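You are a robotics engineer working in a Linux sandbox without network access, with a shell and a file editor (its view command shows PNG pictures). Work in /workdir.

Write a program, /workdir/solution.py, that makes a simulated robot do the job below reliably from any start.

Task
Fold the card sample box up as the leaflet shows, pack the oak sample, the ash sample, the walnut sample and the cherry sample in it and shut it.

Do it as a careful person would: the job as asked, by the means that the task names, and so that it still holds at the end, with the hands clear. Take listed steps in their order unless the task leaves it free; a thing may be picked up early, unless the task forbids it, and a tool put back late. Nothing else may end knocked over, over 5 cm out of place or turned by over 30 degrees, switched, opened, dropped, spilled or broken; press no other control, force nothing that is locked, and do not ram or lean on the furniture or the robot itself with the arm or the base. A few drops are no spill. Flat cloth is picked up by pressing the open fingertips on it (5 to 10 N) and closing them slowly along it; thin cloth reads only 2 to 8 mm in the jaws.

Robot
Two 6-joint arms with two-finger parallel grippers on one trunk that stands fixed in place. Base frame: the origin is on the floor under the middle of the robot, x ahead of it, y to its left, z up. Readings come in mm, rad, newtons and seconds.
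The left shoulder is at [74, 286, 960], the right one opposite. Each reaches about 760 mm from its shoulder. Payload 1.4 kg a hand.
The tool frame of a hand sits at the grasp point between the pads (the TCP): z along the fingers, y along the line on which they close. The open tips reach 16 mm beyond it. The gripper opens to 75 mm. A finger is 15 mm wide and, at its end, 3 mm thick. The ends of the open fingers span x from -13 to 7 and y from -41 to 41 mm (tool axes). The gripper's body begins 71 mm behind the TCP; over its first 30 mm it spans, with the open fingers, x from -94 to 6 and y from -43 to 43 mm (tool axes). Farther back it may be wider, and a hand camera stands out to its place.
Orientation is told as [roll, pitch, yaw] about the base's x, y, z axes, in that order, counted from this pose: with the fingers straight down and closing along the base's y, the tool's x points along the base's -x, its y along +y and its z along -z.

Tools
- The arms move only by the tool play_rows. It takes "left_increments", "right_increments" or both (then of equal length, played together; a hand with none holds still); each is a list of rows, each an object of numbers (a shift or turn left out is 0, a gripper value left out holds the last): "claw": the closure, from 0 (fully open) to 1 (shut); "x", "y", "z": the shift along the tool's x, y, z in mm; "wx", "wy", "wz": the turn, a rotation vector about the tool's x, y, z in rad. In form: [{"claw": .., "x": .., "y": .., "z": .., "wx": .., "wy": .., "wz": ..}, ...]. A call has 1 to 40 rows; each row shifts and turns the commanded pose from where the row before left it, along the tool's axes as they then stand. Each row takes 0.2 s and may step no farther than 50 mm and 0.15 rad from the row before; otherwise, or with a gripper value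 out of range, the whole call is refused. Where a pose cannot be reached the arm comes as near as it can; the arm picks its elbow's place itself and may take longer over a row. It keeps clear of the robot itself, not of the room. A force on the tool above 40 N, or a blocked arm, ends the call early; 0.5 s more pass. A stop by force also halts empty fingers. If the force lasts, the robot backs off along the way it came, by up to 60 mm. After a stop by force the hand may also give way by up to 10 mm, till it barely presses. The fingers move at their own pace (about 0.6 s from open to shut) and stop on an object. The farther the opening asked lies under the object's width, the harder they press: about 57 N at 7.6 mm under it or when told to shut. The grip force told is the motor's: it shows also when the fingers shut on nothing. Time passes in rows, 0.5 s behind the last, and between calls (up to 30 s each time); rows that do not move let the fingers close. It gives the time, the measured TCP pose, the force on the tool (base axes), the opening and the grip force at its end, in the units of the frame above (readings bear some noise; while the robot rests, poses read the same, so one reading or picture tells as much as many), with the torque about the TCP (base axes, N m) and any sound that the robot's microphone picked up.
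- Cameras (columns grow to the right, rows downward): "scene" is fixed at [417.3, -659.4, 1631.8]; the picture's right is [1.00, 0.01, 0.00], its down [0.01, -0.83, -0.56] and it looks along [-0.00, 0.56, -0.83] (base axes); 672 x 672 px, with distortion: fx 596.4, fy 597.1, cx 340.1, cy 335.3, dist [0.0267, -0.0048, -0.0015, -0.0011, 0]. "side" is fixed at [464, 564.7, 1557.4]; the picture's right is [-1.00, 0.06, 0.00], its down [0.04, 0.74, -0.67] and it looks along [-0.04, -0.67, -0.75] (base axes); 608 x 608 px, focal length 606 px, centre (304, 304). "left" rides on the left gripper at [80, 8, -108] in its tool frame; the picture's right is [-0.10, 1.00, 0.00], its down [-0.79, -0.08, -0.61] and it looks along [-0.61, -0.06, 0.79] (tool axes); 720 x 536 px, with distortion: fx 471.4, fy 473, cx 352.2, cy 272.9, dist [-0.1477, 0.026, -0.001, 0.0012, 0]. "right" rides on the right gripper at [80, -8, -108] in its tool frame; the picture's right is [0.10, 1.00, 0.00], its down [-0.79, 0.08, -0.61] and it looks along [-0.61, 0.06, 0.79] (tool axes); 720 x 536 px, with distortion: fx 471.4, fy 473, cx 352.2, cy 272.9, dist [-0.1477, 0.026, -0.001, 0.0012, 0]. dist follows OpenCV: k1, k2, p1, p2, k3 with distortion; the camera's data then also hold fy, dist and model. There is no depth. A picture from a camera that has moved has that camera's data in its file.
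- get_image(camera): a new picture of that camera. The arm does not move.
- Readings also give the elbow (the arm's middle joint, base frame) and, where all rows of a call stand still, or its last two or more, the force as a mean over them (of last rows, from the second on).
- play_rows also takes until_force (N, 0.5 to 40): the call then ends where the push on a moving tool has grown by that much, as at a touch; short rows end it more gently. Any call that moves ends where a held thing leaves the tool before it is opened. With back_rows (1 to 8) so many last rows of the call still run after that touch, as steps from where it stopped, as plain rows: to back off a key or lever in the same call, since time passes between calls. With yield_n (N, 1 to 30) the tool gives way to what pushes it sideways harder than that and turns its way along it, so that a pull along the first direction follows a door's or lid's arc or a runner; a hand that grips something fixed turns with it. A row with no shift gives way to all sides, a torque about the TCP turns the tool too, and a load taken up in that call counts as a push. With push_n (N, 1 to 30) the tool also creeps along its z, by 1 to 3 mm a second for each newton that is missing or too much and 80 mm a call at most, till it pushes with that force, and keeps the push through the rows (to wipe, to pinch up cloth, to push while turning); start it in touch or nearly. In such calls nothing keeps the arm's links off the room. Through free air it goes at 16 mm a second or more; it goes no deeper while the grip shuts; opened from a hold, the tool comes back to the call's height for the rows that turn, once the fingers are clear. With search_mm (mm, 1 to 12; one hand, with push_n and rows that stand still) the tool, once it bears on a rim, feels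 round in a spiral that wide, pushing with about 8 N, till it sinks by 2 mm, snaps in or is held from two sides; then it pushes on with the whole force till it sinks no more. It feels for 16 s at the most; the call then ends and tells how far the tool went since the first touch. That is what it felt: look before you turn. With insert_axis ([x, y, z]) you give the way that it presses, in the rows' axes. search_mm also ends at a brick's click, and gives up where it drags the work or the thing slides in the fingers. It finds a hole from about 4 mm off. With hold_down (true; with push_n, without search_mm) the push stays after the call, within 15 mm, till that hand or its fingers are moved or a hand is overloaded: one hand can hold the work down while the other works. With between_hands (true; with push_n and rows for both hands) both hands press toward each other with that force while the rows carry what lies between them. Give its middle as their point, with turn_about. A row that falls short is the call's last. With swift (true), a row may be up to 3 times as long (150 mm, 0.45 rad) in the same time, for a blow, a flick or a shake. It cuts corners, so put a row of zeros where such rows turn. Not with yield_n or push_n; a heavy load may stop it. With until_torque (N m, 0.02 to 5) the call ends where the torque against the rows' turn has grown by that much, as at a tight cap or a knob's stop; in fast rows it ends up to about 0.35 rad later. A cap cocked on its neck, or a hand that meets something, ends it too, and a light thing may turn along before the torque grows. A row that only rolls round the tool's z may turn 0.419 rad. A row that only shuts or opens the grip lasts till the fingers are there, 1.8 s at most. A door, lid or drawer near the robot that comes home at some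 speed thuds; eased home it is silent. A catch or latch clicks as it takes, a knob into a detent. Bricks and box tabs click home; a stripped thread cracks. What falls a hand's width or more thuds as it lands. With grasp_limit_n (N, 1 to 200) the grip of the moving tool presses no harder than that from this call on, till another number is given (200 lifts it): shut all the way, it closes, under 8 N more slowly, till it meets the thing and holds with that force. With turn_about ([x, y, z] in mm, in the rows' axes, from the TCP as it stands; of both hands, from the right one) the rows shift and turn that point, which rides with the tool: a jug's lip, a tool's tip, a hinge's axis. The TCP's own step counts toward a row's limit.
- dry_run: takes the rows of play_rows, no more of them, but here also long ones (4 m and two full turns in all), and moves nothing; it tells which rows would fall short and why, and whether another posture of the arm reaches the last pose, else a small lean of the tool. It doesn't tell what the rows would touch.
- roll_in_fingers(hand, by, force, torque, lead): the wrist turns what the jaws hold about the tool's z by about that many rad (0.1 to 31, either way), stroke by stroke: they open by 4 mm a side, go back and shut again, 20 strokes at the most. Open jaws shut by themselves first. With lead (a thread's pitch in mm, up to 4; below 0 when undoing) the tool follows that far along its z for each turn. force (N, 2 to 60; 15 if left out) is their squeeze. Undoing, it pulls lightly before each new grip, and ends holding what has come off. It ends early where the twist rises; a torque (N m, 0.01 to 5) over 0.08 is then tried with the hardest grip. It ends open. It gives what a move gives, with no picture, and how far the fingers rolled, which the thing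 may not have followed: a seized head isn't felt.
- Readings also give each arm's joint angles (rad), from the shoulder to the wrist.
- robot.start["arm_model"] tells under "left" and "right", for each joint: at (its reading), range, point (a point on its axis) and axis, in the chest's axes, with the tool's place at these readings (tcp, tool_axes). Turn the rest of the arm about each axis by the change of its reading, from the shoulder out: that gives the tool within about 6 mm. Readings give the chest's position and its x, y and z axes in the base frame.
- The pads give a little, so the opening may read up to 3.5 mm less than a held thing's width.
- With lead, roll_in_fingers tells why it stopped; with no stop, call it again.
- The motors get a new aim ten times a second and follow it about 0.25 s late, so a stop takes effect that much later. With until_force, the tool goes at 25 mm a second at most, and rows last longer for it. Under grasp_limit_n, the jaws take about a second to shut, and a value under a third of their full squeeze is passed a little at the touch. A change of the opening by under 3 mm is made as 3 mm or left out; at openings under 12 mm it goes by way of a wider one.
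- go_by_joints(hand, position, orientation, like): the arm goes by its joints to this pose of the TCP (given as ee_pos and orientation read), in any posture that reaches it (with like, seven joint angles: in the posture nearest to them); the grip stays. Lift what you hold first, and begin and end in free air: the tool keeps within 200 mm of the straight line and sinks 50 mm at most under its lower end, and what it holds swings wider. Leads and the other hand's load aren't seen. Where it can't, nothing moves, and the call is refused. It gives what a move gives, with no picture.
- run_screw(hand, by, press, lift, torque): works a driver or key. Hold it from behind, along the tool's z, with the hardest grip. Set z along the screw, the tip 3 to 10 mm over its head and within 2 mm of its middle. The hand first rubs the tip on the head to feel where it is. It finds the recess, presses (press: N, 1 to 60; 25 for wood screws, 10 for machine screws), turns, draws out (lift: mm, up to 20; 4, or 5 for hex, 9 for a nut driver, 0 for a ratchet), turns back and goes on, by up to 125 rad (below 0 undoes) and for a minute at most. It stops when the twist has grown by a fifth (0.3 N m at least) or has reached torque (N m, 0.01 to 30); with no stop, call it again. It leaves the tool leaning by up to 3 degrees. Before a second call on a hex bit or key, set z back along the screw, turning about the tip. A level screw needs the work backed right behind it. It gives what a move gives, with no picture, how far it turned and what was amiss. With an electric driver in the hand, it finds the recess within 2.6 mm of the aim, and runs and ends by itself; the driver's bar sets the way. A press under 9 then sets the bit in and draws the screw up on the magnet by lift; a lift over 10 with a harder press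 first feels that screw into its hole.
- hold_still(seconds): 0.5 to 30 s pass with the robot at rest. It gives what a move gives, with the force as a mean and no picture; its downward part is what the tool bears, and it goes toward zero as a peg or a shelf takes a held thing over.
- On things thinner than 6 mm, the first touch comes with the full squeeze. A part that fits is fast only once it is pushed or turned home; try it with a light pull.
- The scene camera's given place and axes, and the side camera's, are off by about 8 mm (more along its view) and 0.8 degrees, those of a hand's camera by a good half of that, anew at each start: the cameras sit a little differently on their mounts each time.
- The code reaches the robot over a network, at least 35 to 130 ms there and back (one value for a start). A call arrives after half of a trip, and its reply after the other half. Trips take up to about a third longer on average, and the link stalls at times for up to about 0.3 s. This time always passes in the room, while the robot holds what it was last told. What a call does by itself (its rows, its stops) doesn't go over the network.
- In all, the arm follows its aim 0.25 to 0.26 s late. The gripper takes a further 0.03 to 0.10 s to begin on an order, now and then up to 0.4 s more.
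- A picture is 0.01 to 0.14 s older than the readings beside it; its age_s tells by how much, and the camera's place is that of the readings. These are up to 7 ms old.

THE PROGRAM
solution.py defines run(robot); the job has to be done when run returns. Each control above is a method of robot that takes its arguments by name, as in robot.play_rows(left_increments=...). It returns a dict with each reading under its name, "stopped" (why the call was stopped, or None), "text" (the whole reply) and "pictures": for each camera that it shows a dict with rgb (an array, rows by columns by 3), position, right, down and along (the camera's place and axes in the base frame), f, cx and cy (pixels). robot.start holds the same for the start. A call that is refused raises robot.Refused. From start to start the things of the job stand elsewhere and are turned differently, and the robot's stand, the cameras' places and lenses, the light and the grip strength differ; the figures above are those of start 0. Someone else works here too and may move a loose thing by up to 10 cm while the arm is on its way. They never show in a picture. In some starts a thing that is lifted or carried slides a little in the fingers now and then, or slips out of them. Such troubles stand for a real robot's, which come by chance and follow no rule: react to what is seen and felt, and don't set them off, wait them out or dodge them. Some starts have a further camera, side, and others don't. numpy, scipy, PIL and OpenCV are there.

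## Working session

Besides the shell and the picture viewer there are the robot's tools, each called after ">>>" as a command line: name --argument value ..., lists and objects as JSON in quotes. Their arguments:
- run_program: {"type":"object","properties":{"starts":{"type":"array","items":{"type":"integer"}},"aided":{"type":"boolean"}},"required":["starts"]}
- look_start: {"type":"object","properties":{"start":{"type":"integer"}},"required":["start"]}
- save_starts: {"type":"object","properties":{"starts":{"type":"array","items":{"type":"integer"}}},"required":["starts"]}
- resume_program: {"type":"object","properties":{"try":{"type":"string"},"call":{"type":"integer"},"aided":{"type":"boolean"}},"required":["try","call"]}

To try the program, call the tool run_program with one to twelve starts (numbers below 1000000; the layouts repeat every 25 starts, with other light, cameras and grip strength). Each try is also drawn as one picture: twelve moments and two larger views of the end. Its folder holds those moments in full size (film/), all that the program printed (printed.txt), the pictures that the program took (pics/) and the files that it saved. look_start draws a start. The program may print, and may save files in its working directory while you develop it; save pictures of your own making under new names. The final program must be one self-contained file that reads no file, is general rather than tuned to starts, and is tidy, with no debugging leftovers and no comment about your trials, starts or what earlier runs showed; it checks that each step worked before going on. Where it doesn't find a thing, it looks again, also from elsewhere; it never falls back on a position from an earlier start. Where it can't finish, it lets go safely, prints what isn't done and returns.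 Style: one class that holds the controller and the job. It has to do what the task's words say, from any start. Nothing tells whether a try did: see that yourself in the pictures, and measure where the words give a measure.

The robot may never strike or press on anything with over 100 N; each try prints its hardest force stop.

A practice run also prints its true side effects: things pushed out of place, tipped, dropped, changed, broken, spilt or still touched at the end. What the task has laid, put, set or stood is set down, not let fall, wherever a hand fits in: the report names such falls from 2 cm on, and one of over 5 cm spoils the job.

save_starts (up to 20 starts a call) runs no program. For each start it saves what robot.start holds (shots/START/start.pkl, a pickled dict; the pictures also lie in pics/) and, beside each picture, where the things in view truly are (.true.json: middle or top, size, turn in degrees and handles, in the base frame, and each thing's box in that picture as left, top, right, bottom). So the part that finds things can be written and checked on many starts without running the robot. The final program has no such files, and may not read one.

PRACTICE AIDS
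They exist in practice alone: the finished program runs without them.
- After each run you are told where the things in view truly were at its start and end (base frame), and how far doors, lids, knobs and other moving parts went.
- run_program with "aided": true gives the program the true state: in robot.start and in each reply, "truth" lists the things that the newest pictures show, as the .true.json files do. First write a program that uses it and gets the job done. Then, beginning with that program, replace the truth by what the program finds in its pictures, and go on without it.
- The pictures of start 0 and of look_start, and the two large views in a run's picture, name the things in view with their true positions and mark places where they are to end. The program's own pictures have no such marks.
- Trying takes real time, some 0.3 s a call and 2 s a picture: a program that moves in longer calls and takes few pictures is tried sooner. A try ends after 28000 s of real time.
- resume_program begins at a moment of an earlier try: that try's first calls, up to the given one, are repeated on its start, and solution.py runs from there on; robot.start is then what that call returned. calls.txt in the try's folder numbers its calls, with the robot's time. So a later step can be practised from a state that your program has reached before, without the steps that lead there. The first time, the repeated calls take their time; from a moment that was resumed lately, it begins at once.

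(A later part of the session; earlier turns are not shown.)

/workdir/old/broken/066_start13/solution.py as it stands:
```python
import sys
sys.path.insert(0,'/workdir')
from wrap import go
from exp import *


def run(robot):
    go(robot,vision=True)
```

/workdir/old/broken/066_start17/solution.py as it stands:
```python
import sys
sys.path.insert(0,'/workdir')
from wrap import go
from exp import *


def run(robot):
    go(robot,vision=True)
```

>>> run_program --starts '[309,311,313,314,316,317,318,320]'

```text
start 309: the program ran to its end; ended at 1785 s after 1123 calls; force stops 0; side effects: none; picture: runs/077_start309/film.png
truly, at the start (base frame, mm): card sample box middle [482.0, -110.0, 741.0], turned 35.0 degrees; oak sample middle [588.0, -423.0, 748.0], turned 10.0 degrees; card sample box inside top [482.0, -108.0, 743.0], turned 35.0 degrees; ash sample middle [497.0, -401.0, 748.0], turned -171.0 degrees; walnut sample middle [475.0, 310.0, 748.0], turned -111.0 degrees; cherry sample middle [527.0, 174.0, 748.0], turned 4.0 degrees; card sample box lid flap middle [319.0, 126.0, 741.0], turned to 0.0 degrees (shut 90.0, open 0.0); card sample box lid middle [371.0, 52.0, 741.0], turned to -0.0 degrees (shut 90.0, open 0.0); card sample box left lid wing middle [282.0, -6.0, 741.0], turned to 0.0 degrees (shut 90.0, open 0.0); card sample box right lid wing middle [456.0, 114.0, 741.0], turned to 0.0 degrees (shut 90.0, open 0.0); card sample box left side middle [387.0, -176.0, 741.0], turned to 0.0 degrees (shut 90.0, open 0.0); card sample box left front ear middle [446.0, -260.0, 741.0], turned to -0.0 degrees (shut 90.0, open 0.0); card sample box back wall middle [425.0, -27.0, 741.0], turned to -0.0 degrees (shut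 90.0, open 0.0); card sample box left back ear middle [331.0, -93.0, 741.0], turned to 0.0 degrees (shut 90.0, open 0.0); card sample box right back ear middle [520.0, 38.0, 741.0], turned to 0.0 degrees (shut 90.0, open 0.0); card sample box front wall middle [540.0, -193.0, 741.0], turned to -0.0 degrees (shut 90.0, open 0.0)
truly, at the end (base frame, mm): card sample box middle [394.0, -100.0, 741.0], turned 4.0 degrees; card sample box wall top middle [399.0, -173.0, 790.0], turned to 88.0 degrees (shut 90.0, open 0.0); card sample box front wall middle [399.0, -176.0, 766.0], turned to 89.4 degrees (shut 90.0, open 0.0); card sample box inner wall middle [399.0, -169.0, 766.0], turned to 91.1 degrees (shut 90.0, open 0.0); card sample box lid middle [393.0, -93.0, 786.0], turned to 95.1 degrees (shut 90.0, open 0.0); card sample box left side middle [302.0, -107.0, 766.0], turned to 89.7 degrees (shut 90.0, open 0.0); card sample box left lid wing middle [308.0, -101.0, 768.0], turned to 94.3 degrees (shut 90.0, open 0.0); card sample box back wall middle [388.0, -22.0, 766.0], turned to 87.6 degrees (shut 90.0, open 0.0); card sample box right lid wing middle [479.0, -88.0, 768.0], turned to 93.7 degrees (shut 90.0, open 0.0); card sample box right side middle [485.0, -93.0, 766.0], turned to 89.7 degrees (shut 90.0, open 0.0)
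truly, parts that move: card sample box lid flap turns from 90 (shut) to 0 (open) degrees: 0 at the start, 0 to 107.1 on the way, 84.6 at the end; card sample box lid turns from 90 (shut) to 0 (open) degrees: -0 at the start, -0.3 to 95.1 on the way, 95.1 at the end; card sample box left lid wing turns from 90 (shut) to 0 (open) degrees: 0 at the start, 0 to 169.7 on the way, 94.3 at the end; card sample box right lid wing turns from 90 (shut) to 0 (open) degrees: 0 at the start, 0 to 172 on the way, 93.7 at the end; card sample box left side turns from 90 (shut) to 0 (open) degrees: 0 at the start, 0 to 147.4 on the way, 89.7 at the end; card sample box left front ear turns from 90 (shut) to 0 (open) degrees: -0 at the start, -29.4 to 161.8 on the way, 89.6 at the end; card sample box back wall turns from 90 (shut) to 0 (open) degrees: -0 at the start, -0.1 to 90.5 on the way, 87.6 at the end; card sample box left back ear turns from 90 (shut) to 0 (open) degrees: 0 at the start, -29.4 to 157.2 on the way, 89.5 at the end
The box is folded, packed and shut.

start 311: the program ran to its end; ended at 1947 s after 1192 calls; force stops 0; side effects: none; picture: runs/077_start311/film.png
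truly, at the start (base frame, mm): card sample box middle [400.0, -242.0, 741.0], turned 44.0 degrees; oak sample middle [332.0, -465.0, 748.0], turned 78.0 degrees; card sample box inside top [399.0, -241.0, 743.0], turned 44.0 degrees; ash sample middle [571.0, -423.0, 748.0], turned -92.0 degrees; walnut sample middle [527.0, 228.0, 748.0], turned -2.0 degrees; cherry sample middle [548.0, 124.0, 748.0], turned 29.0 degrees; card sample box left back ear middle [248.0, -251.0, 741.0], turned to 0.0 degrees (shut 90.0, open 0.0); card sample box left side middle [317.0, -323.0, 741.0], turned to 0.0 degrees (shut 90.0, open 0.0); card sample box back wall middle [330.0, -170.0, 741.0], turned to -0.0 degrees (shut 90.0, open 0.0); card sample box left lid wing middle [186.0, -172.0, 741.0], turned to 0.0 degrees (shut 90.0, open 0.0); card sample box lid middle [264.0, -101.0, 741.0], turned to -0.0 degrees (shut 90.0, open 0.0); card sample box left front ear middle [388.0, -396.0, 741.0], turned to -0.0 degrees (shut 90.0, open 0.0); card sample box front wall middle [470.0, -315.0, 741.0], turned to -0.0 degrees (shut 90.0, open 0.0); card sample box wall top middle [489.0, -335.0, 741.0], turned to -0.0 degrees (shut 90.0, open 0.0); card sample box right back ear middle [414.0, -90.0, 741.0], turned to 0.0 degrees (shut 90.0, open 0.0); card sample box right side middle [483.0, -162.0, 741.0], turned to -0.0 degrees (shut 90.0, open 0.0)
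truly, at the end (base frame, mm): card sample box middle [387.0, -106.0, 741.0], turned 6.0 degrees; card sample box wall top middle [394.0, -179.0, 790.0], turned to 87.5 degrees (shut 90.0, open 0.0); card sample box front wall middle [394.0, -182.0, 766.0], turned to 89.4 degrees (shut 90.0, open 0.0); card sample box inner wall middle [394.0, -175.0, 766.0], turned to 91.6 degrees (shut 90.0, open 0.0); card sample box lid middle [386.0, -99.0, 786.0], turned to 94.8 degrees (shut 90.0, open 0.0); card sample box left side middle [296.0, -115.0, 766.0], turned to 89.7 degrees (shut 90.0, open 0.0); card sample box left lid wing middle [301.0, -110.0, 768.0], turned to 94.7 degrees (shut 90.0, open 0.0); card sample box back wall middle [379.0, -29.0, 766.0], turned to 87.5 degrees (shut 90.0, open 0.0); card sample box right lid wing middle [471.0, -93.0, 768.0], turned to 96.2 degrees (shut 90.0, open 0.0); card sample box right side middle [478.0, -97.0, 766.0], turned to 89.7 degrees (shut 90.0, open 0.0); sample box leaflet middle [758.0, -191.0, 873.0], turned -94.0 degrees
truly, parts that move: card sample box left back ear turns from 90 (shut) to 0 (open) degrees: 0 at the start, -28.3 to 154.9 on the way, 89.4 at the end; card sample box left side turns from 90 (shut) to 0 (open) degrees: 0 at the start, 0 to 147.1 on the way, 89.7 at the end; card sample box back wall turns from 90 (shut) to 0 (open) degrees: -0 at the start, -0.1 to 90.5 on the way, 87.5 at the end; card sample box left lid wing turns from 90 (shut) to 0 (open) degrees: 0 at the start, 0 to 170.9 on the way, 94.7 at the end; card sample box lid turns from 90 (shut) to 0 (open) degrees: -0 at the start, -0.1 to 95 on the way, 94.8 at the end; card sample box left front ear turns from 90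 (shut) to 0 (open) degrees: -0 at the start, -28.3 to 164.7 on the way, 89.6 at the end; card sample box front wall turns from 90 (shut) to 0 (open) degrees: -0 at the start, -0.1 to 90.6 on the way, 89.4 at the end; card sample box wall top turns from 90 (shut) to 0 (open) degrees: -0 at the start, -0.4 to 89.5 on the way, 87.5 at the end
The box is folded, packed and shut.

start 313: the program ran to its end; ended at 2006 s after 1213 calls; force stops 0; side effects: none; picture: runs/077_start313/film.png
truly, at the start (base frame, mm): card sample box middle [463.0, 20.0, 741.0], turned -7.0 degrees; oak sample middle [492.0, -314.0, 748.0], turned 80.0 degrees; card sample box inside top [463.0, 22.0, 743.0], turned -7.0 degrees; ash sample middle [580.0, -331.0, 748.0], turned 22.0 degrees; walnut sample middle [450.0, 513.0, 748.0], turned 146.0 degrees; cherry sample middle [644.0, 311.0, 748.0], turned -39.0 degrees; card sample box left lid wing middle [381.0, 231.0, 741.0], turned to 0.0 degrees (shut 90.0, open 0.0); card sample box lid flap middle [496.0, 306.0, 741.0], turned to 0.0 degrees (shut 90.0, open 0.0); card sample box lid middle [485.0, 215.0, 741.0], turned to 0.0 degrees (shut 90.0, open 0.0); card sample box inner wall middle [445.0, -134.0, 741.0], turned to 0.0 degrees (shut 90.0, open 0.0); card sample box left back ear middle [360.0, 133.0, 741.0], turned to 0.0 degrees (shut 90.0, open 0.0); card sample box wall top middle [448.0, -107.0, 741.0], turned to -0.0 degrees (shut 90.0, open 0.0); card sample box left front ear middle [336.0, -68.0, 741.0], turned to -0.0 degrees (shut 90.0, open 0.0)
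truly, at the end (base frame, mm): card sample box middle [395.0, -102.0, 741.0], turned 1.0 degrees; card sample box wall top middle [396.0, -176.0, 790.0], turned to 87.5 degrees (shut 90.0, open 0.0); card sample box front wall middle [396.0, -179.0, 766.0], turned to 89.4 degrees (shut 90.0, open 0.0); card sample box inner wall middle [396.0, -172.0, 766.0], turned to 91.6 degrees (shut 90.0, open 0.0); card sample box lid flap middle [396.0, -167.0, 763.0], turned to 84.6 degrees (shut 90.0, open 0.0); card sample box lid middle [394.0, -95.0, 786.0], turned to 95.1 degrees (shut 90.0, open 0.0); card sample box left side middle [303.0, -104.0, 766.0], turned to 89.7 degrees (shut 90.0, open 0.0); card sample box left lid wing middle [309.0, -99.0, 768.0], turned to 93.9 degrees (shut 90.0, open 0.0); card sample box back wall middle [393.0, -25.0, 766.0], turned to 87.6 degrees (shut 90.0, open 0.0); card sample box right side middle [486.0, -100.0, 766.0], turned to 89.7 degrees (shut 90.0, open 0.0)
truly, parts that move: card sample box left lid wing turns from 90 (shut) to 0 (open) degrees: 0 at the start, 0 to 168.7 on the way, 93.9 at the end; card sample box lid flap turns from 90 (shut) to 0 (open) degrees: 0 at the start, 0 to 110.3 on the way, 84.6 at the end; card sample box lid turns from 90 (shut) to 0 (open) degrees: 0 at the start, -0.2 to 95.1 on the way, 95.1 at the end; card sample box inner wall turns from 90 (shut) to 0 (open) degrees: 0 at the start, 0 to 128 on the way, 91.6 at the end; card sample box left back ear turns from 90 (shut) to 0 (open) degrees: 0 at the start, -34.6 to 163.7 on the way, 89.5 at the end; card sample box wall top turns from 90 (shut) to 0 (open) degrees: -0 at the start, -0.5 to 88.5 on the way, 87.5 at the end;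 card sample box left front ear turns from 90 (shut) to 0 (open) degrees: -0 at the start, -34.7 to 163.3 on the way, 89.6 at the end; card sample box back wall turns from 90 (shut) to 0 (open) degrees: -0 at the start, -2.2 to 90.5 on the way, 87.6 at the end
The box is folded, packed and shut.

start 314: the program ran to its end; ended at 1740 s after 1118 calls; force stops 0; side effects: none; picture: runs/077_start314/film.png
truly, at the start (base frame, mm): card sample box middle [466.0, -101.0, 741.0], turned 44.0 degrees; oak sample middle [475.0, -405.0, 748.0], turned 70.0 degrees; card sample box inside top [465.0, -100.0, 743.0], turned 44.0 degrees; ash sample middle [372.0, -536.0, 748.0], turned 75.0 degrees; walnut sample middle [528.0, 223.0, 748.0], turned 65.0 degrees; cherry sample middle [632.0, 124.0, 748.0], turned 76.0 degrees; card sample box left side middle [383.0, -182.0, 741.0], turned to 0.0 degrees (shut 90.0, open 0.0); card sample box left back ear middle [314.0, -110.0, 741.0], turned to 0.0 degrees (shut 90.0, open 0.0); card sample box left front ear middle [454.0, -255.0, 741.0], turned to -0.0 degrees (shut 90.0, open 0.0); card sample box left lid wing middle [252.0, -31.0, 741.0], turned to 0.0 degrees (shut 90.0, open 0.0); card sample box back wall middle [396.0, -29.0, 741.0], turned to -0.0 degrees (shut 90.0, open 0.0); card sample box front wall middle [536.0, -174.0, 741.0], turned to -0.0 degrees (shut 90.0, open 0.0); card sample box wall top middle [555.0, -193.0, 741.0], turned to -0.0 degrees (shut 90.0, open 0.0); card sample box inner wall middle [574.0, -213.0, 741.0], turned to -0.0 degrees (shut 90.0, open 0.0); card sample box lid middle [330.0, 40.0, 741.0], turned to -0.0 degrees (shut 90.0, open 0.0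); card sample box lid flap middle [266.0, 105.0, 741.0], turned to 0.0 degrees (shut 90.0, open 0.0)
truly, at the end (base frame, mm): card sample box middle [395.0, -106.0, 741.0], turned 5.0 degrees; card sample box wall top middle [402.0, -179.0, 790.0], turned to 89.1 degrees (shut 90.0, open 0.0); card sample box front wall middle [402.0, -183.0, 766.0], turned to 89.4 degrees (shut 90.0, open 0.0); card sample box inner wall middle [401.0, -175.0, 766.0], turned to 90.1 degrees (shut 90.0, open 0.0); card sample box lid middle [394.0, -99.0, 787.0], turned to 94.8 degrees (shut 90.0, open 0.0); card sample box left side middle [304.0, -115.0, 766.0], turned to 89.7 degrees (shut 90.0, open 0.0); card sample box left lid wing middle [309.0, -109.0, 768.0], turned to 92.9 degrees (shut 90.0, open 0.0); card sample box back wall middle [387.0, -29.0, 766.0], turned to 87.5 degrees (shut 90.0, open 0.0); card sample box right lid wing middle [481.0, -93.0, 768.0], turned to 89.7 degrees (shut 90.0, open 0.0); card sample box right side middle [486.0, -97.0, 766.0], turned to 89.7 degrees (shut 90.0, open 0.0); sample box leaflet middle [796.0, -230.0, 873.0], turned -104.0 degrees
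truly, parts that move: card sample box left side turns from 90 (shut) to 0 (open) degrees: 0 at the start, 0 to 146.4 on the way, 89.7 at the end; card sample box left back ear turns from 90 (shut) to 0 (open) degrees: 0 at the start, -27.7 to 157 on the way, 89.4 at the end; card sample box left front ear turns from 90 (shut) to 0 (open) degrees: -0 at the start, -27.7 to 161.1 on the way, 89.6 at the end; card sample box left lid wing turns from 90 (shut) to 0 (open) degrees: 0 at the start, 0 to 169.8 on the way, 92.9 at the end; card sample box back wall turns from 90 (shut) to 0 (open) degrees: -0 at the start, -0.1 to 90.5 on the way, 87.5 at the end; card sample box front wall turns from 90 (shut) to 0 (open) degrees: -0 at the start, -0.1 to 90.6 on the way, 89.4 at the end; card sample box wall top turns from 90 (shut) to 0 (open) degrees: -0 at the start, -0.5 to 90.2 on the way, 89.1 at the end; card sample box inner wall turns from 90 (shut) to 0 (open) degrees: -0 at the start, -0 to 127.1 on the way, 90.1 at the end
The box is folded, packed and shut.

start 316: the program ran to its end; ended at 1876 s after 1206 calls; force stops 0; side effects: none; picture: runs/077_start316/film.png
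truly, at the start (base frame, mm): card sample box middle [461.0, -120.0, 741.0], turned 138.0 degrees; oak sample middle [391.0, -466.0, 748.0], turned 53.0 degrees; card sample box inside top [460.0, -121.0, 743.0], turned 138.0 degrees; ash sample middle [557.0, -433.0, 748.0], turned -152.0 degrees; walnut sample middle [355.0, 116.0, 748.0], turned 178.0 degrees; cherry sample middle [472.0, 186.0, 748.0], turned -127.0 degrees; card sample box right side middle [375.0, -42.0, 741.0], turned to 0.0 degrees (shut 90.0, open 0.0); card sample box right back ear middle [308.0, -116.0, 741.0], turned to 0.0 degrees (shut 90.0, open 0.0); card sample box lid middle [329.0, -265.0, 741.0], turned to -0.0 degrees (shut 90.0, open 0.0); card sample box lid flap middle [267.0, -332.0, 741.0], turned to 0.0 degrees (shut 90.0, open 0.0); card sample box right front ear middle [444.0, 34.0, 741.0], turned to -0.0 degrees (shut 90.0, open 0.0); card sample box right lid wing middle [249.0, -196.0, 741.0], turned to 0.0 degrees (shut 90.0, open 0.0); card sample box back wall middle [393.0, -194.0, 741.0], turned to -0.0 degrees (shut 90.0, open 0.0); card sample box left lid wing middle [405.0, -338.0, 741.0], turned to 0.0 degrees (shut 90.0, open 0.0); card sample box left back ear middle [479.0, -272.0, 741.0], turned to 0.0 degrees (shut 90.0, open 0.0); card sample box front wall middle [529.0, -45.0, 741.0], turned to -0.0 degrees (shut 90.0, open 0.0)
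truly, at the end (base frame, mm): card sample box middle [394.0, 103.0, 741.0], turned 175.0 degrees; card sample box wall top middle [401.0, 176.0, 790.0], turned to 89.3 degrees (shut 90.0, open 0.0); card sample box front wall middle [401.0, 179.0, 766.0], turned to 89.4 degrees (shut 90.0, open 0.0); card sample box inner wall middle [400.0, 172.0, 766.0], turned to 89.8 degrees (shut 90.0, open 0.0); card sample box lid middle [393.0, 96.0, 786.0], turned to 95.1 degrees (shut 90.0, open 0.0); card sample box right side middle [303.0, 111.0, 766.0], turned to 89.7 degrees (shut 90.0, open 0.0); card sample box right lid wing middle [308.0, 106.0, 768.0], turned to 93.2 degrees (shut 90.0, open 0.0); card sample box back wall middle [387.0, 26.0, 766.0], turned to 87.6 degrees (shut 90.0, open 0.0); card sample box left side middle [485.0, 94.0, 766.0], turned to 89.7 degrees (shut 90.0, open 0.0)
truly, parts that move: card sample box right side turns from 90 (shut) to 0 (open) degrees: 0 at the start, 0 to 155 on the way, 89.7 at the end; card sample box right back ear turns from 90 (shut) to 0 (open) degrees: 0 at the start, -56.3 to 161.3 on the way, 89.4 at the end; card sample box lid turns from 90 (shut) to 0 (open) degrees: -0 at the start, -0.3 to 95.1 on the way, 95.1 at the end; card sample box lid flap turns from 90 (shut) to 0 (open) degrees: 0 at the start, 0 to 111.8 on the way, 84.6 at the end; card sample box right front ear turns from 90 (shut) to 0 (open) degrees: -0 at the start, -56.3 to 167.9 on the way, 89.6 at the end; card sample box right lid wing turns from 90 (shut) to 0 (open) degrees: 0 at the start, 0 to 169.3 on the way, 93.2 at the end; card sample box back wall turns from 90 (shut) to 0 (open) degrees: -0 at the start, -0.1 to 90.5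 on the way, 87.6 at the end; card sample box left lid wing turns from 90 (shut) to 0 (open) degrees: 0 at the start, 0 to 172 on the way, 94.9 at the end
The box is folded, packed and shut.

start 317: the program ran to its end; ended at 1822 s after 1129 calls; force stops 0; side effects: none; picture: runs/077_start317/film.png
truly, at the start (base frame, mm): card sample box middle [445.0, -144.0, 741.0], turned 20.0 degrees; oak sample middle [361.0, -535.0, 748.0], turned -30.0 degrees; card sample box inside top [445.0, -143.0, 743.0], turned 20.0 degrees; ash sample middle [480.0, -516.0, 748.0], turned -2.0 degrees; walnut sample middle [485.0, 396.0, 748.0], turned -68.0 degrees; cherry sample middle [433.0, 237.0, 748.0], turned 118.0 degrees; card sample box left side middle [337.0, -184.0, 741.0], turned to 0.0 degrees (shut 90.0, open 0.0); card sample box lid flap middle [346.0, 125.0, 741.0], turned to 0.0 degrees (shut 90.0, open 0.0); card sample box lid middle [377.0, 40.0, 741.0], turned to 0.0 degrees (shut 90.0, open 0.0); card sample box left front ear middle [372.0, -280.0, 741.0], turned to -0.0 degrees (shut 90.0, open 0.0); card sample box left lid wing middle [277.0, 6.0, 741.0], turned to 0.0 degrees (shut 90.0, open 0.0); card sample box left back ear middle [302.0, -90.0, 741.0], turned to 0.0 degrees (shut 90.0, open 0.0); card sample box back wall middle [410.0, -50.0, 741.0], turned to -0.0 degrees (shut 90.0, open 0.0); card sample box right lid wing middle [475.0, 79.0, 741.0], turned to 0.0 degrees (shut 90.0, open 0.0); card sample box front wall middle [480.0, -239.0, 741.0], turned to -0.0 degrees (shut 90.0, open 0.0); card sample box wall top middle [489.0, -265.0, 741.0], turned to -0.0 degrees (shut 90.0, open 0.0)
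truly, at the end (base frame, mm): card sample box middle [392.0, -104.0, 741.0], turned 7.0 degrees; card sample box wall top middle [401.0, -177.0, 790.0], turned to 87.6 degrees (shut 90.0, open 0.0); card sample box front wall middle [402.0, -180.0, 766.0], turned to 89.4 degrees (shut 90.0, open 0.0); card sample box inner wall middle [401.0, -173.0, 766.0], turned to 91.5 degrees (shut 90.0, open 0.0); card sample box lid middle [391.0, -97.0, 786.0], turned to 95.1 degrees (shut 90.0, open 0.0); card sample box left side middle [301.0, -116.0, 766.0], turned to 89.7 degrees (shut 90.0, open 0.0); card sample box left lid wing middle [307.0, -110.0, 768.0], turned to 95.3 degrees (shut 90.0, open 0.0); card sample box back wall middle [383.0, -27.0, 766.0], turned to 87.6 degrees (shut 90.0, open 0.0); card sample box right side middle [483.0, -93.0, 766.0], turned to 89.7 degrees (shut 90.0, open 0.0); sample box leaflet middle [717.0, -194.0, 873.0], turned -91.0 degrees
truly, parts that move: card sample box left side turns from 90 (shut) to 0 (open) degrees: 0 at the start, 0 to 147 on the way, 89.7 at the end; card sample box lid flap turns from 90 (shut) to 0 (open) degrees: 0 at the start, 0 to 111.6 on the way, 84.6 at the end; card sample box lid turns from 90 (shut) to 0 (open) degrees: 0 at the start, -0.2 to 95.1 on the way, 95.1 at the end; card sample box left front ear turns from 90 (shut) to 0 (open) degrees: -0 at the start, -27.9 to 162.4 on the way, 89.6 at the end; card sample box left lid wing turns from 90 (shut) to 0 (open) degrees: 0 at the start, 0 to 170.7 on the way, 95.3 at the end; card sample box left back ear turns from 90 (shut) to 0 (open) degrees: 0 at the start, -27.9 to 156.9 on the way, 89.5 at the end; card sample box back wall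 turns from 90 (shut) to 0 (open) degrees: -0 at the start, -0.1 to 90.5 on the way, 87.6 at the end; card sample box right lid wing turns from 90 (shut) to 0 (open) degrees: 0 at the start, 0 to 172 on the way, 94.1 at the end
The box is folded, packed and shut.

start 318: the program ran to its end; ended at 2005 s after 1210 calls; force stops 0; side effects: none; picture: runs/077_start318/film.png
truly, at the start (base frame, mm): card sample box middle [508.0, 30.0, 741.0], turned 168.0 degrees; oak sample middle [356.0, -604.0, 748.0], turned -120.0 degrees; card sample box inside top [508.0, 28.0, 743.0], turned 168.0 degrees; ash sample middle [402.0, -481.0, 748.0], turned 2.0 degrees; walnut sample middle [313.0, -42.0, 748.0], turned -169.0 degrees; cherry sample middle [676.0, 231.0, 748.0], turned 70.0 degrees; card sample box right lid wing middle [364.0, -143.0, 741.0], turned to 0.0 degrees (shut 90.0, open 0.0); card sample box right side middle [395.0, 54.0, 741.0], turned to 0.0 degrees (shut 90.0, open 0.0); card sample box right front ear middle [416.0, 154.0, 741.0], turned to -0.0 degrees (shut 90.0, open 0.0); card sample box lid flap middle [448.0, -251.0, 741.0], turned to 0.0 degrees (shut 90.0, open 0.0); card sample box lid middle [467.0, -162.0, 741.0], turned to 0.0 degrees (shut 90.0, open 0.0); card sample box right back ear middle [374.0, -44.0, 741.0], turned to 0.0 degrees (shut 90.0, open 0.0); card sample box back wall middle [487.0, -69.0, 741.0], turned to -0.0 degrees (shut 90.0, open 0.0); card sample box front wall middle [529.0, 129.0, 741.0], turned to -0.0 degrees (shut 90.0, open 0.0); card sample box wall top middle [535.0, 155.0, 741.0], turned to -0.0 degrees (shut 90.0, open 0.0); card sample box inner wall middle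 [540.0, 182.0, 741.0], turned to 0.0 degrees (shut 90.0, open 0.0)
truly, at the end (base frame, mm): card sample box middle [393.0, 104.0, 741.0], turned 178.0 degrees; card sample box wall top middle [396.0, 178.0, 790.0], turned to 88.0 degrees (shut 90.0, open 0.0); card sample box front wall middle [396.0, 181.0, 766.0], turned to 89.4 degrees (shut 90.0, open 0.0); card sample box inner wall middle [396.0, 174.0, 766.0], turned to 91.2 degrees (shut 90.0, open 0.0); card sample box lid flap middle [396.0, 169.0, 766.0], turned to 85.5 degrees (shut 90.0, open 0.0); card sample box lid middle [393.0, 97.0, 787.0], turned to 94.2 degrees (shut 90.0, open 0.0); card sample box right lid wing middle [307.0, 103.0, 769.0], turned to 93.9 degrees (shut 90.0, open 0.0); card sample box right side middle [302.0, 108.0, 766.0], turned to 89.7 degrees (shut 90.0, open 0.0); card sample box back wall middle [390.0, 27.0, 766.0], turned to 87.5 degrees (shut 90.0, open 0.0); card sample box left lid wing middle [480.0, 96.0, 769.0], turned to 91.0 degrees (shut 90.0, open 0.0); card sample box left side middle [485.0, 100.0, 766.0], turned to 89.7 degrees (shut 90.0, open 0.0)
truly, parts that move: card sample box right lid wing turns from 90 (shut) to 0 (open) degrees: 0 at the start, 0 to 166.2 on the way, 93.9 at the end; card sample box right side turns from 90 (shut) to 0 (open) degrees: 0 at the start, 0 to 146.3 on the way, 89.7 at the end; card sample box right front ear turns from 90 (shut) to 0 (open) degrees: -0 at the start, -27.4 to 160.8 on the way, 89.6 at the end; card sample box lid flap turns from 90 (shut) to 0 (open) degrees: 0 at the start, 0 to 118.8 on the way, 85.5 at the end; card sample box lid turns from 90 (shut) to 0 (open) degrees: 0 at the start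, -0.2 to 95.1 on the way, 94.2 at the end; card sample box right back ear turns from 90 (shut) to 0 (open) degrees: 0 at the start, -27.4 to 156.9 on the way, 89.4 at the end; card sample box back wall turns from 90 (shut) to 0 (open) degrees: -0 at the start, -0.1 to 90.5 on the way, 87.5 at the end; card sample box front wall turns from 90 (shut) to 0 (open) degrees: -0 at the start, -0.1 to 90.6 on the way, 89.4 at the end
The box is folded, packed and shut.

start 320: the program ran to its end; ended at 1904 s after 1141 calls; force stops 0; side effects: none; picture: runs/077_start320/film.png
truly, at the start (base frame, mm): card sample box middle [453.0, -221.0, 741.0], turned 0.0 degrees; oak sample middle [454.0, -592.0, 748.0], turned 21.0 degrees; card sample box inside top [453.0, -220.0, 743.0], turned 0.0 degrees; ash sample middle [677.0, -409.0, 748.0], turned 165.0 degrees; walnut sample middle [429.0, 338.0, 748.0], turned -95.0 degrees; cherry sample middle [535.0, 317.0, 748.0], turned -140.0 degrees; card sample box left side middle [337.0, -222.0, 741.0], turned to 0.0 degrees (shut 90.0, open 0.0); card sample box left front ear middle [338.0, -324.0, 741.0], turned to -0.0 degrees (shut 90.0, open 0.0); card sample box left back ear middle [337.0, -121.0, 741.0], turned to 0.0 degrees (shut 90.0, open 0.0); card sample box front wall middle [453.0, -322.0, 741.0], turned to -0.0 degrees (shut 90.0, open 0.0); card sample box wall top middle [453.0, -349.0, 741.0], turned to -0.0 degrees (shut 90.0, open 0.0); card sample box inner wall middle [453.0, -376.0, 741.0], turned to 0.0 degrees (shut 90.0, open 0.0); card sample box back wall middle [453.0, -120.0, 741.0], turned to -0.0 degrees (shut 90.0, open 0.0); card sample box left lid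 wing middle [347.0, -22.0, 741.0], turned to 0.0 degrees (shut 90.0, open 0.0); card sample box right side middle [569.0, -221.0, 741.0], turned to 0.0 degrees (shut 90.0, open 0.0); card sample box right front ear middle [569.0, -323.0, 741.0], turned to -0.0 degrees (shut 90.0, open 0.0)
truly, at the end (base frame, mm): card sample box middle [389.0, -101.0, 741.0], turned 5.0 degrees; card sample box wall top middle [395.0, -175.0, 790.0], turned to 88.9 degrees (shut 90.0, open 0.0); card sample box front wall middle [396.0, -178.0, 766.0], turned to 89.4 degrees (shut 90.0, open 0.0); card sample box inner wall middle [395.0, -171.0, 766.0], turned to 90.2 degrees (shut 90.0, open 0.0); card sample box lid middle [389.0, -94.0, 786.0], turned to 95.1 degrees (shut 90.0, open 0.0); card sample box left side middle [298.0, -109.0, 766.0], turned to 89.7 degrees (shut 90.0, open 0.0); card sample box left lid wing middle [303.0, -104.0, 768.0], turned to 91.4 degrees (shut 90.0, open 0.0); card sample box back wall middle [383.0, -24.0, 766.0], turned to 87.5 degrees (shut 90.0, open 0.0); card sample box right side middle [481.0, -94.0, 766.0], turned to 89.7 degrees (shut 90.0, open 0.0)
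truly, parts that move: card sample box left side turns from 90 (shut) to 0 (open) degrees: 0 at the start, 0 to 146.9 on the way, 89.7 at the end; card sample box left front ear turns from 90 (shut) to 0 (open) degrees: -0 at the start, -27.9 to 160.9 on the way, 89.6 at the end; card sample box left back ear turns from 90 (shut) to 0 (open) degrees: 0 at the start, -27.9 to 161.1 on the way, 89.4 at the end; card sample box front wall turns from 90 (shut) to 0 (open) degrees: -0 at the start, -0.1 to 90.6 on the way, 89.4 at the end; card sample box wall top turns from 90 (shut) to 0 (open) degrees: -0 at the start, -0.5 to 89.9 on the way, 88.9 at the end; card sample box inner wall turns from 90 (shut) to 0 (open) degrees: 0 at the start, 0 to 127 on the way, 90.2 at the end; card sample box back wall turns from 90 (shut) to 0 (open) degrees: -0 at the start, -3.4 to 90.5 on the way, 87.5 at the end; card sample box left lid wing turns from 90 (shut) to 0 (open) degrees: 0 at the start, 0 to 163.8 on the way, 91.4 at the end
The box is folded, packed and shut.
```

```bash
cd /workdir && cmp solution.py final.py && cmp solution.py final_077.py && grep -H . runs/077_start*/printed.txt | head -30; cat mo.py; python3 mo.py 77:309/right/-2: 77:311/right/-2: 77:313/right/-2: 77:314/right/-2: 77:316/left/-2: 77:317/right/-2: 77:318/left/-2: 77:320/right/-2:
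```

```text
runs/077_start309/printed.txt:The box is folded, packed and shut.
runs/077_start311/printed.txt:The box is folded, packed and shut.
runs/077_start313/printed.txt:The box is folded, packed and shut.
runs/077_start314/printed.txt:The box is folded, packed and shut.
runs/077_start316/printed.txt:The box is folded, packed and shut.
runs/077_start317/printed.txt:The box is folded, packed and shut.
runs/077_start318/printed.txt:The box is folded, packed and shut.
runs/077_start320/printed.txt:The box is folded, packed and shut.
import sys,cv2,numpy as np,glob
# python3 mo.py RUN:START/cam/a-b ... : montage of a run's pictures (index into the camera's list)
ims=[]
for a in sys.argv[1:]:
    rs,cam,rng=a.split('/'); r,s=rs.split(':')
    fs=sorted(glob.glob('runs/%03d_start%s/pics/*_%s.png'%(int(r),s,cam)),key=lambda f:int(f.split('/')[-1].split('_')[0]))
    i,j=rng.split(':'); 
    for f in fs[int(i):(int(j) if j else None)]:
        im=cv2.imread(f)
        if cam=='scene': im=im[170:470,130:530]
        im=cv2.resize(im,(480,360)); cv2.putText(im,s+' '+f.split('/')[-1][:-4],(5,20),0,.6,(0,0,255),2); ims.append(im)
n=3 if len(ims)<=9 else 4
while len(ims)%n: ims.append(ims[0]*0)
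cv2.imwrite('v/a.png',np.vstack([np.hstack(ims[i:i+n]) for i in range(0,len(ims),n)]))
```

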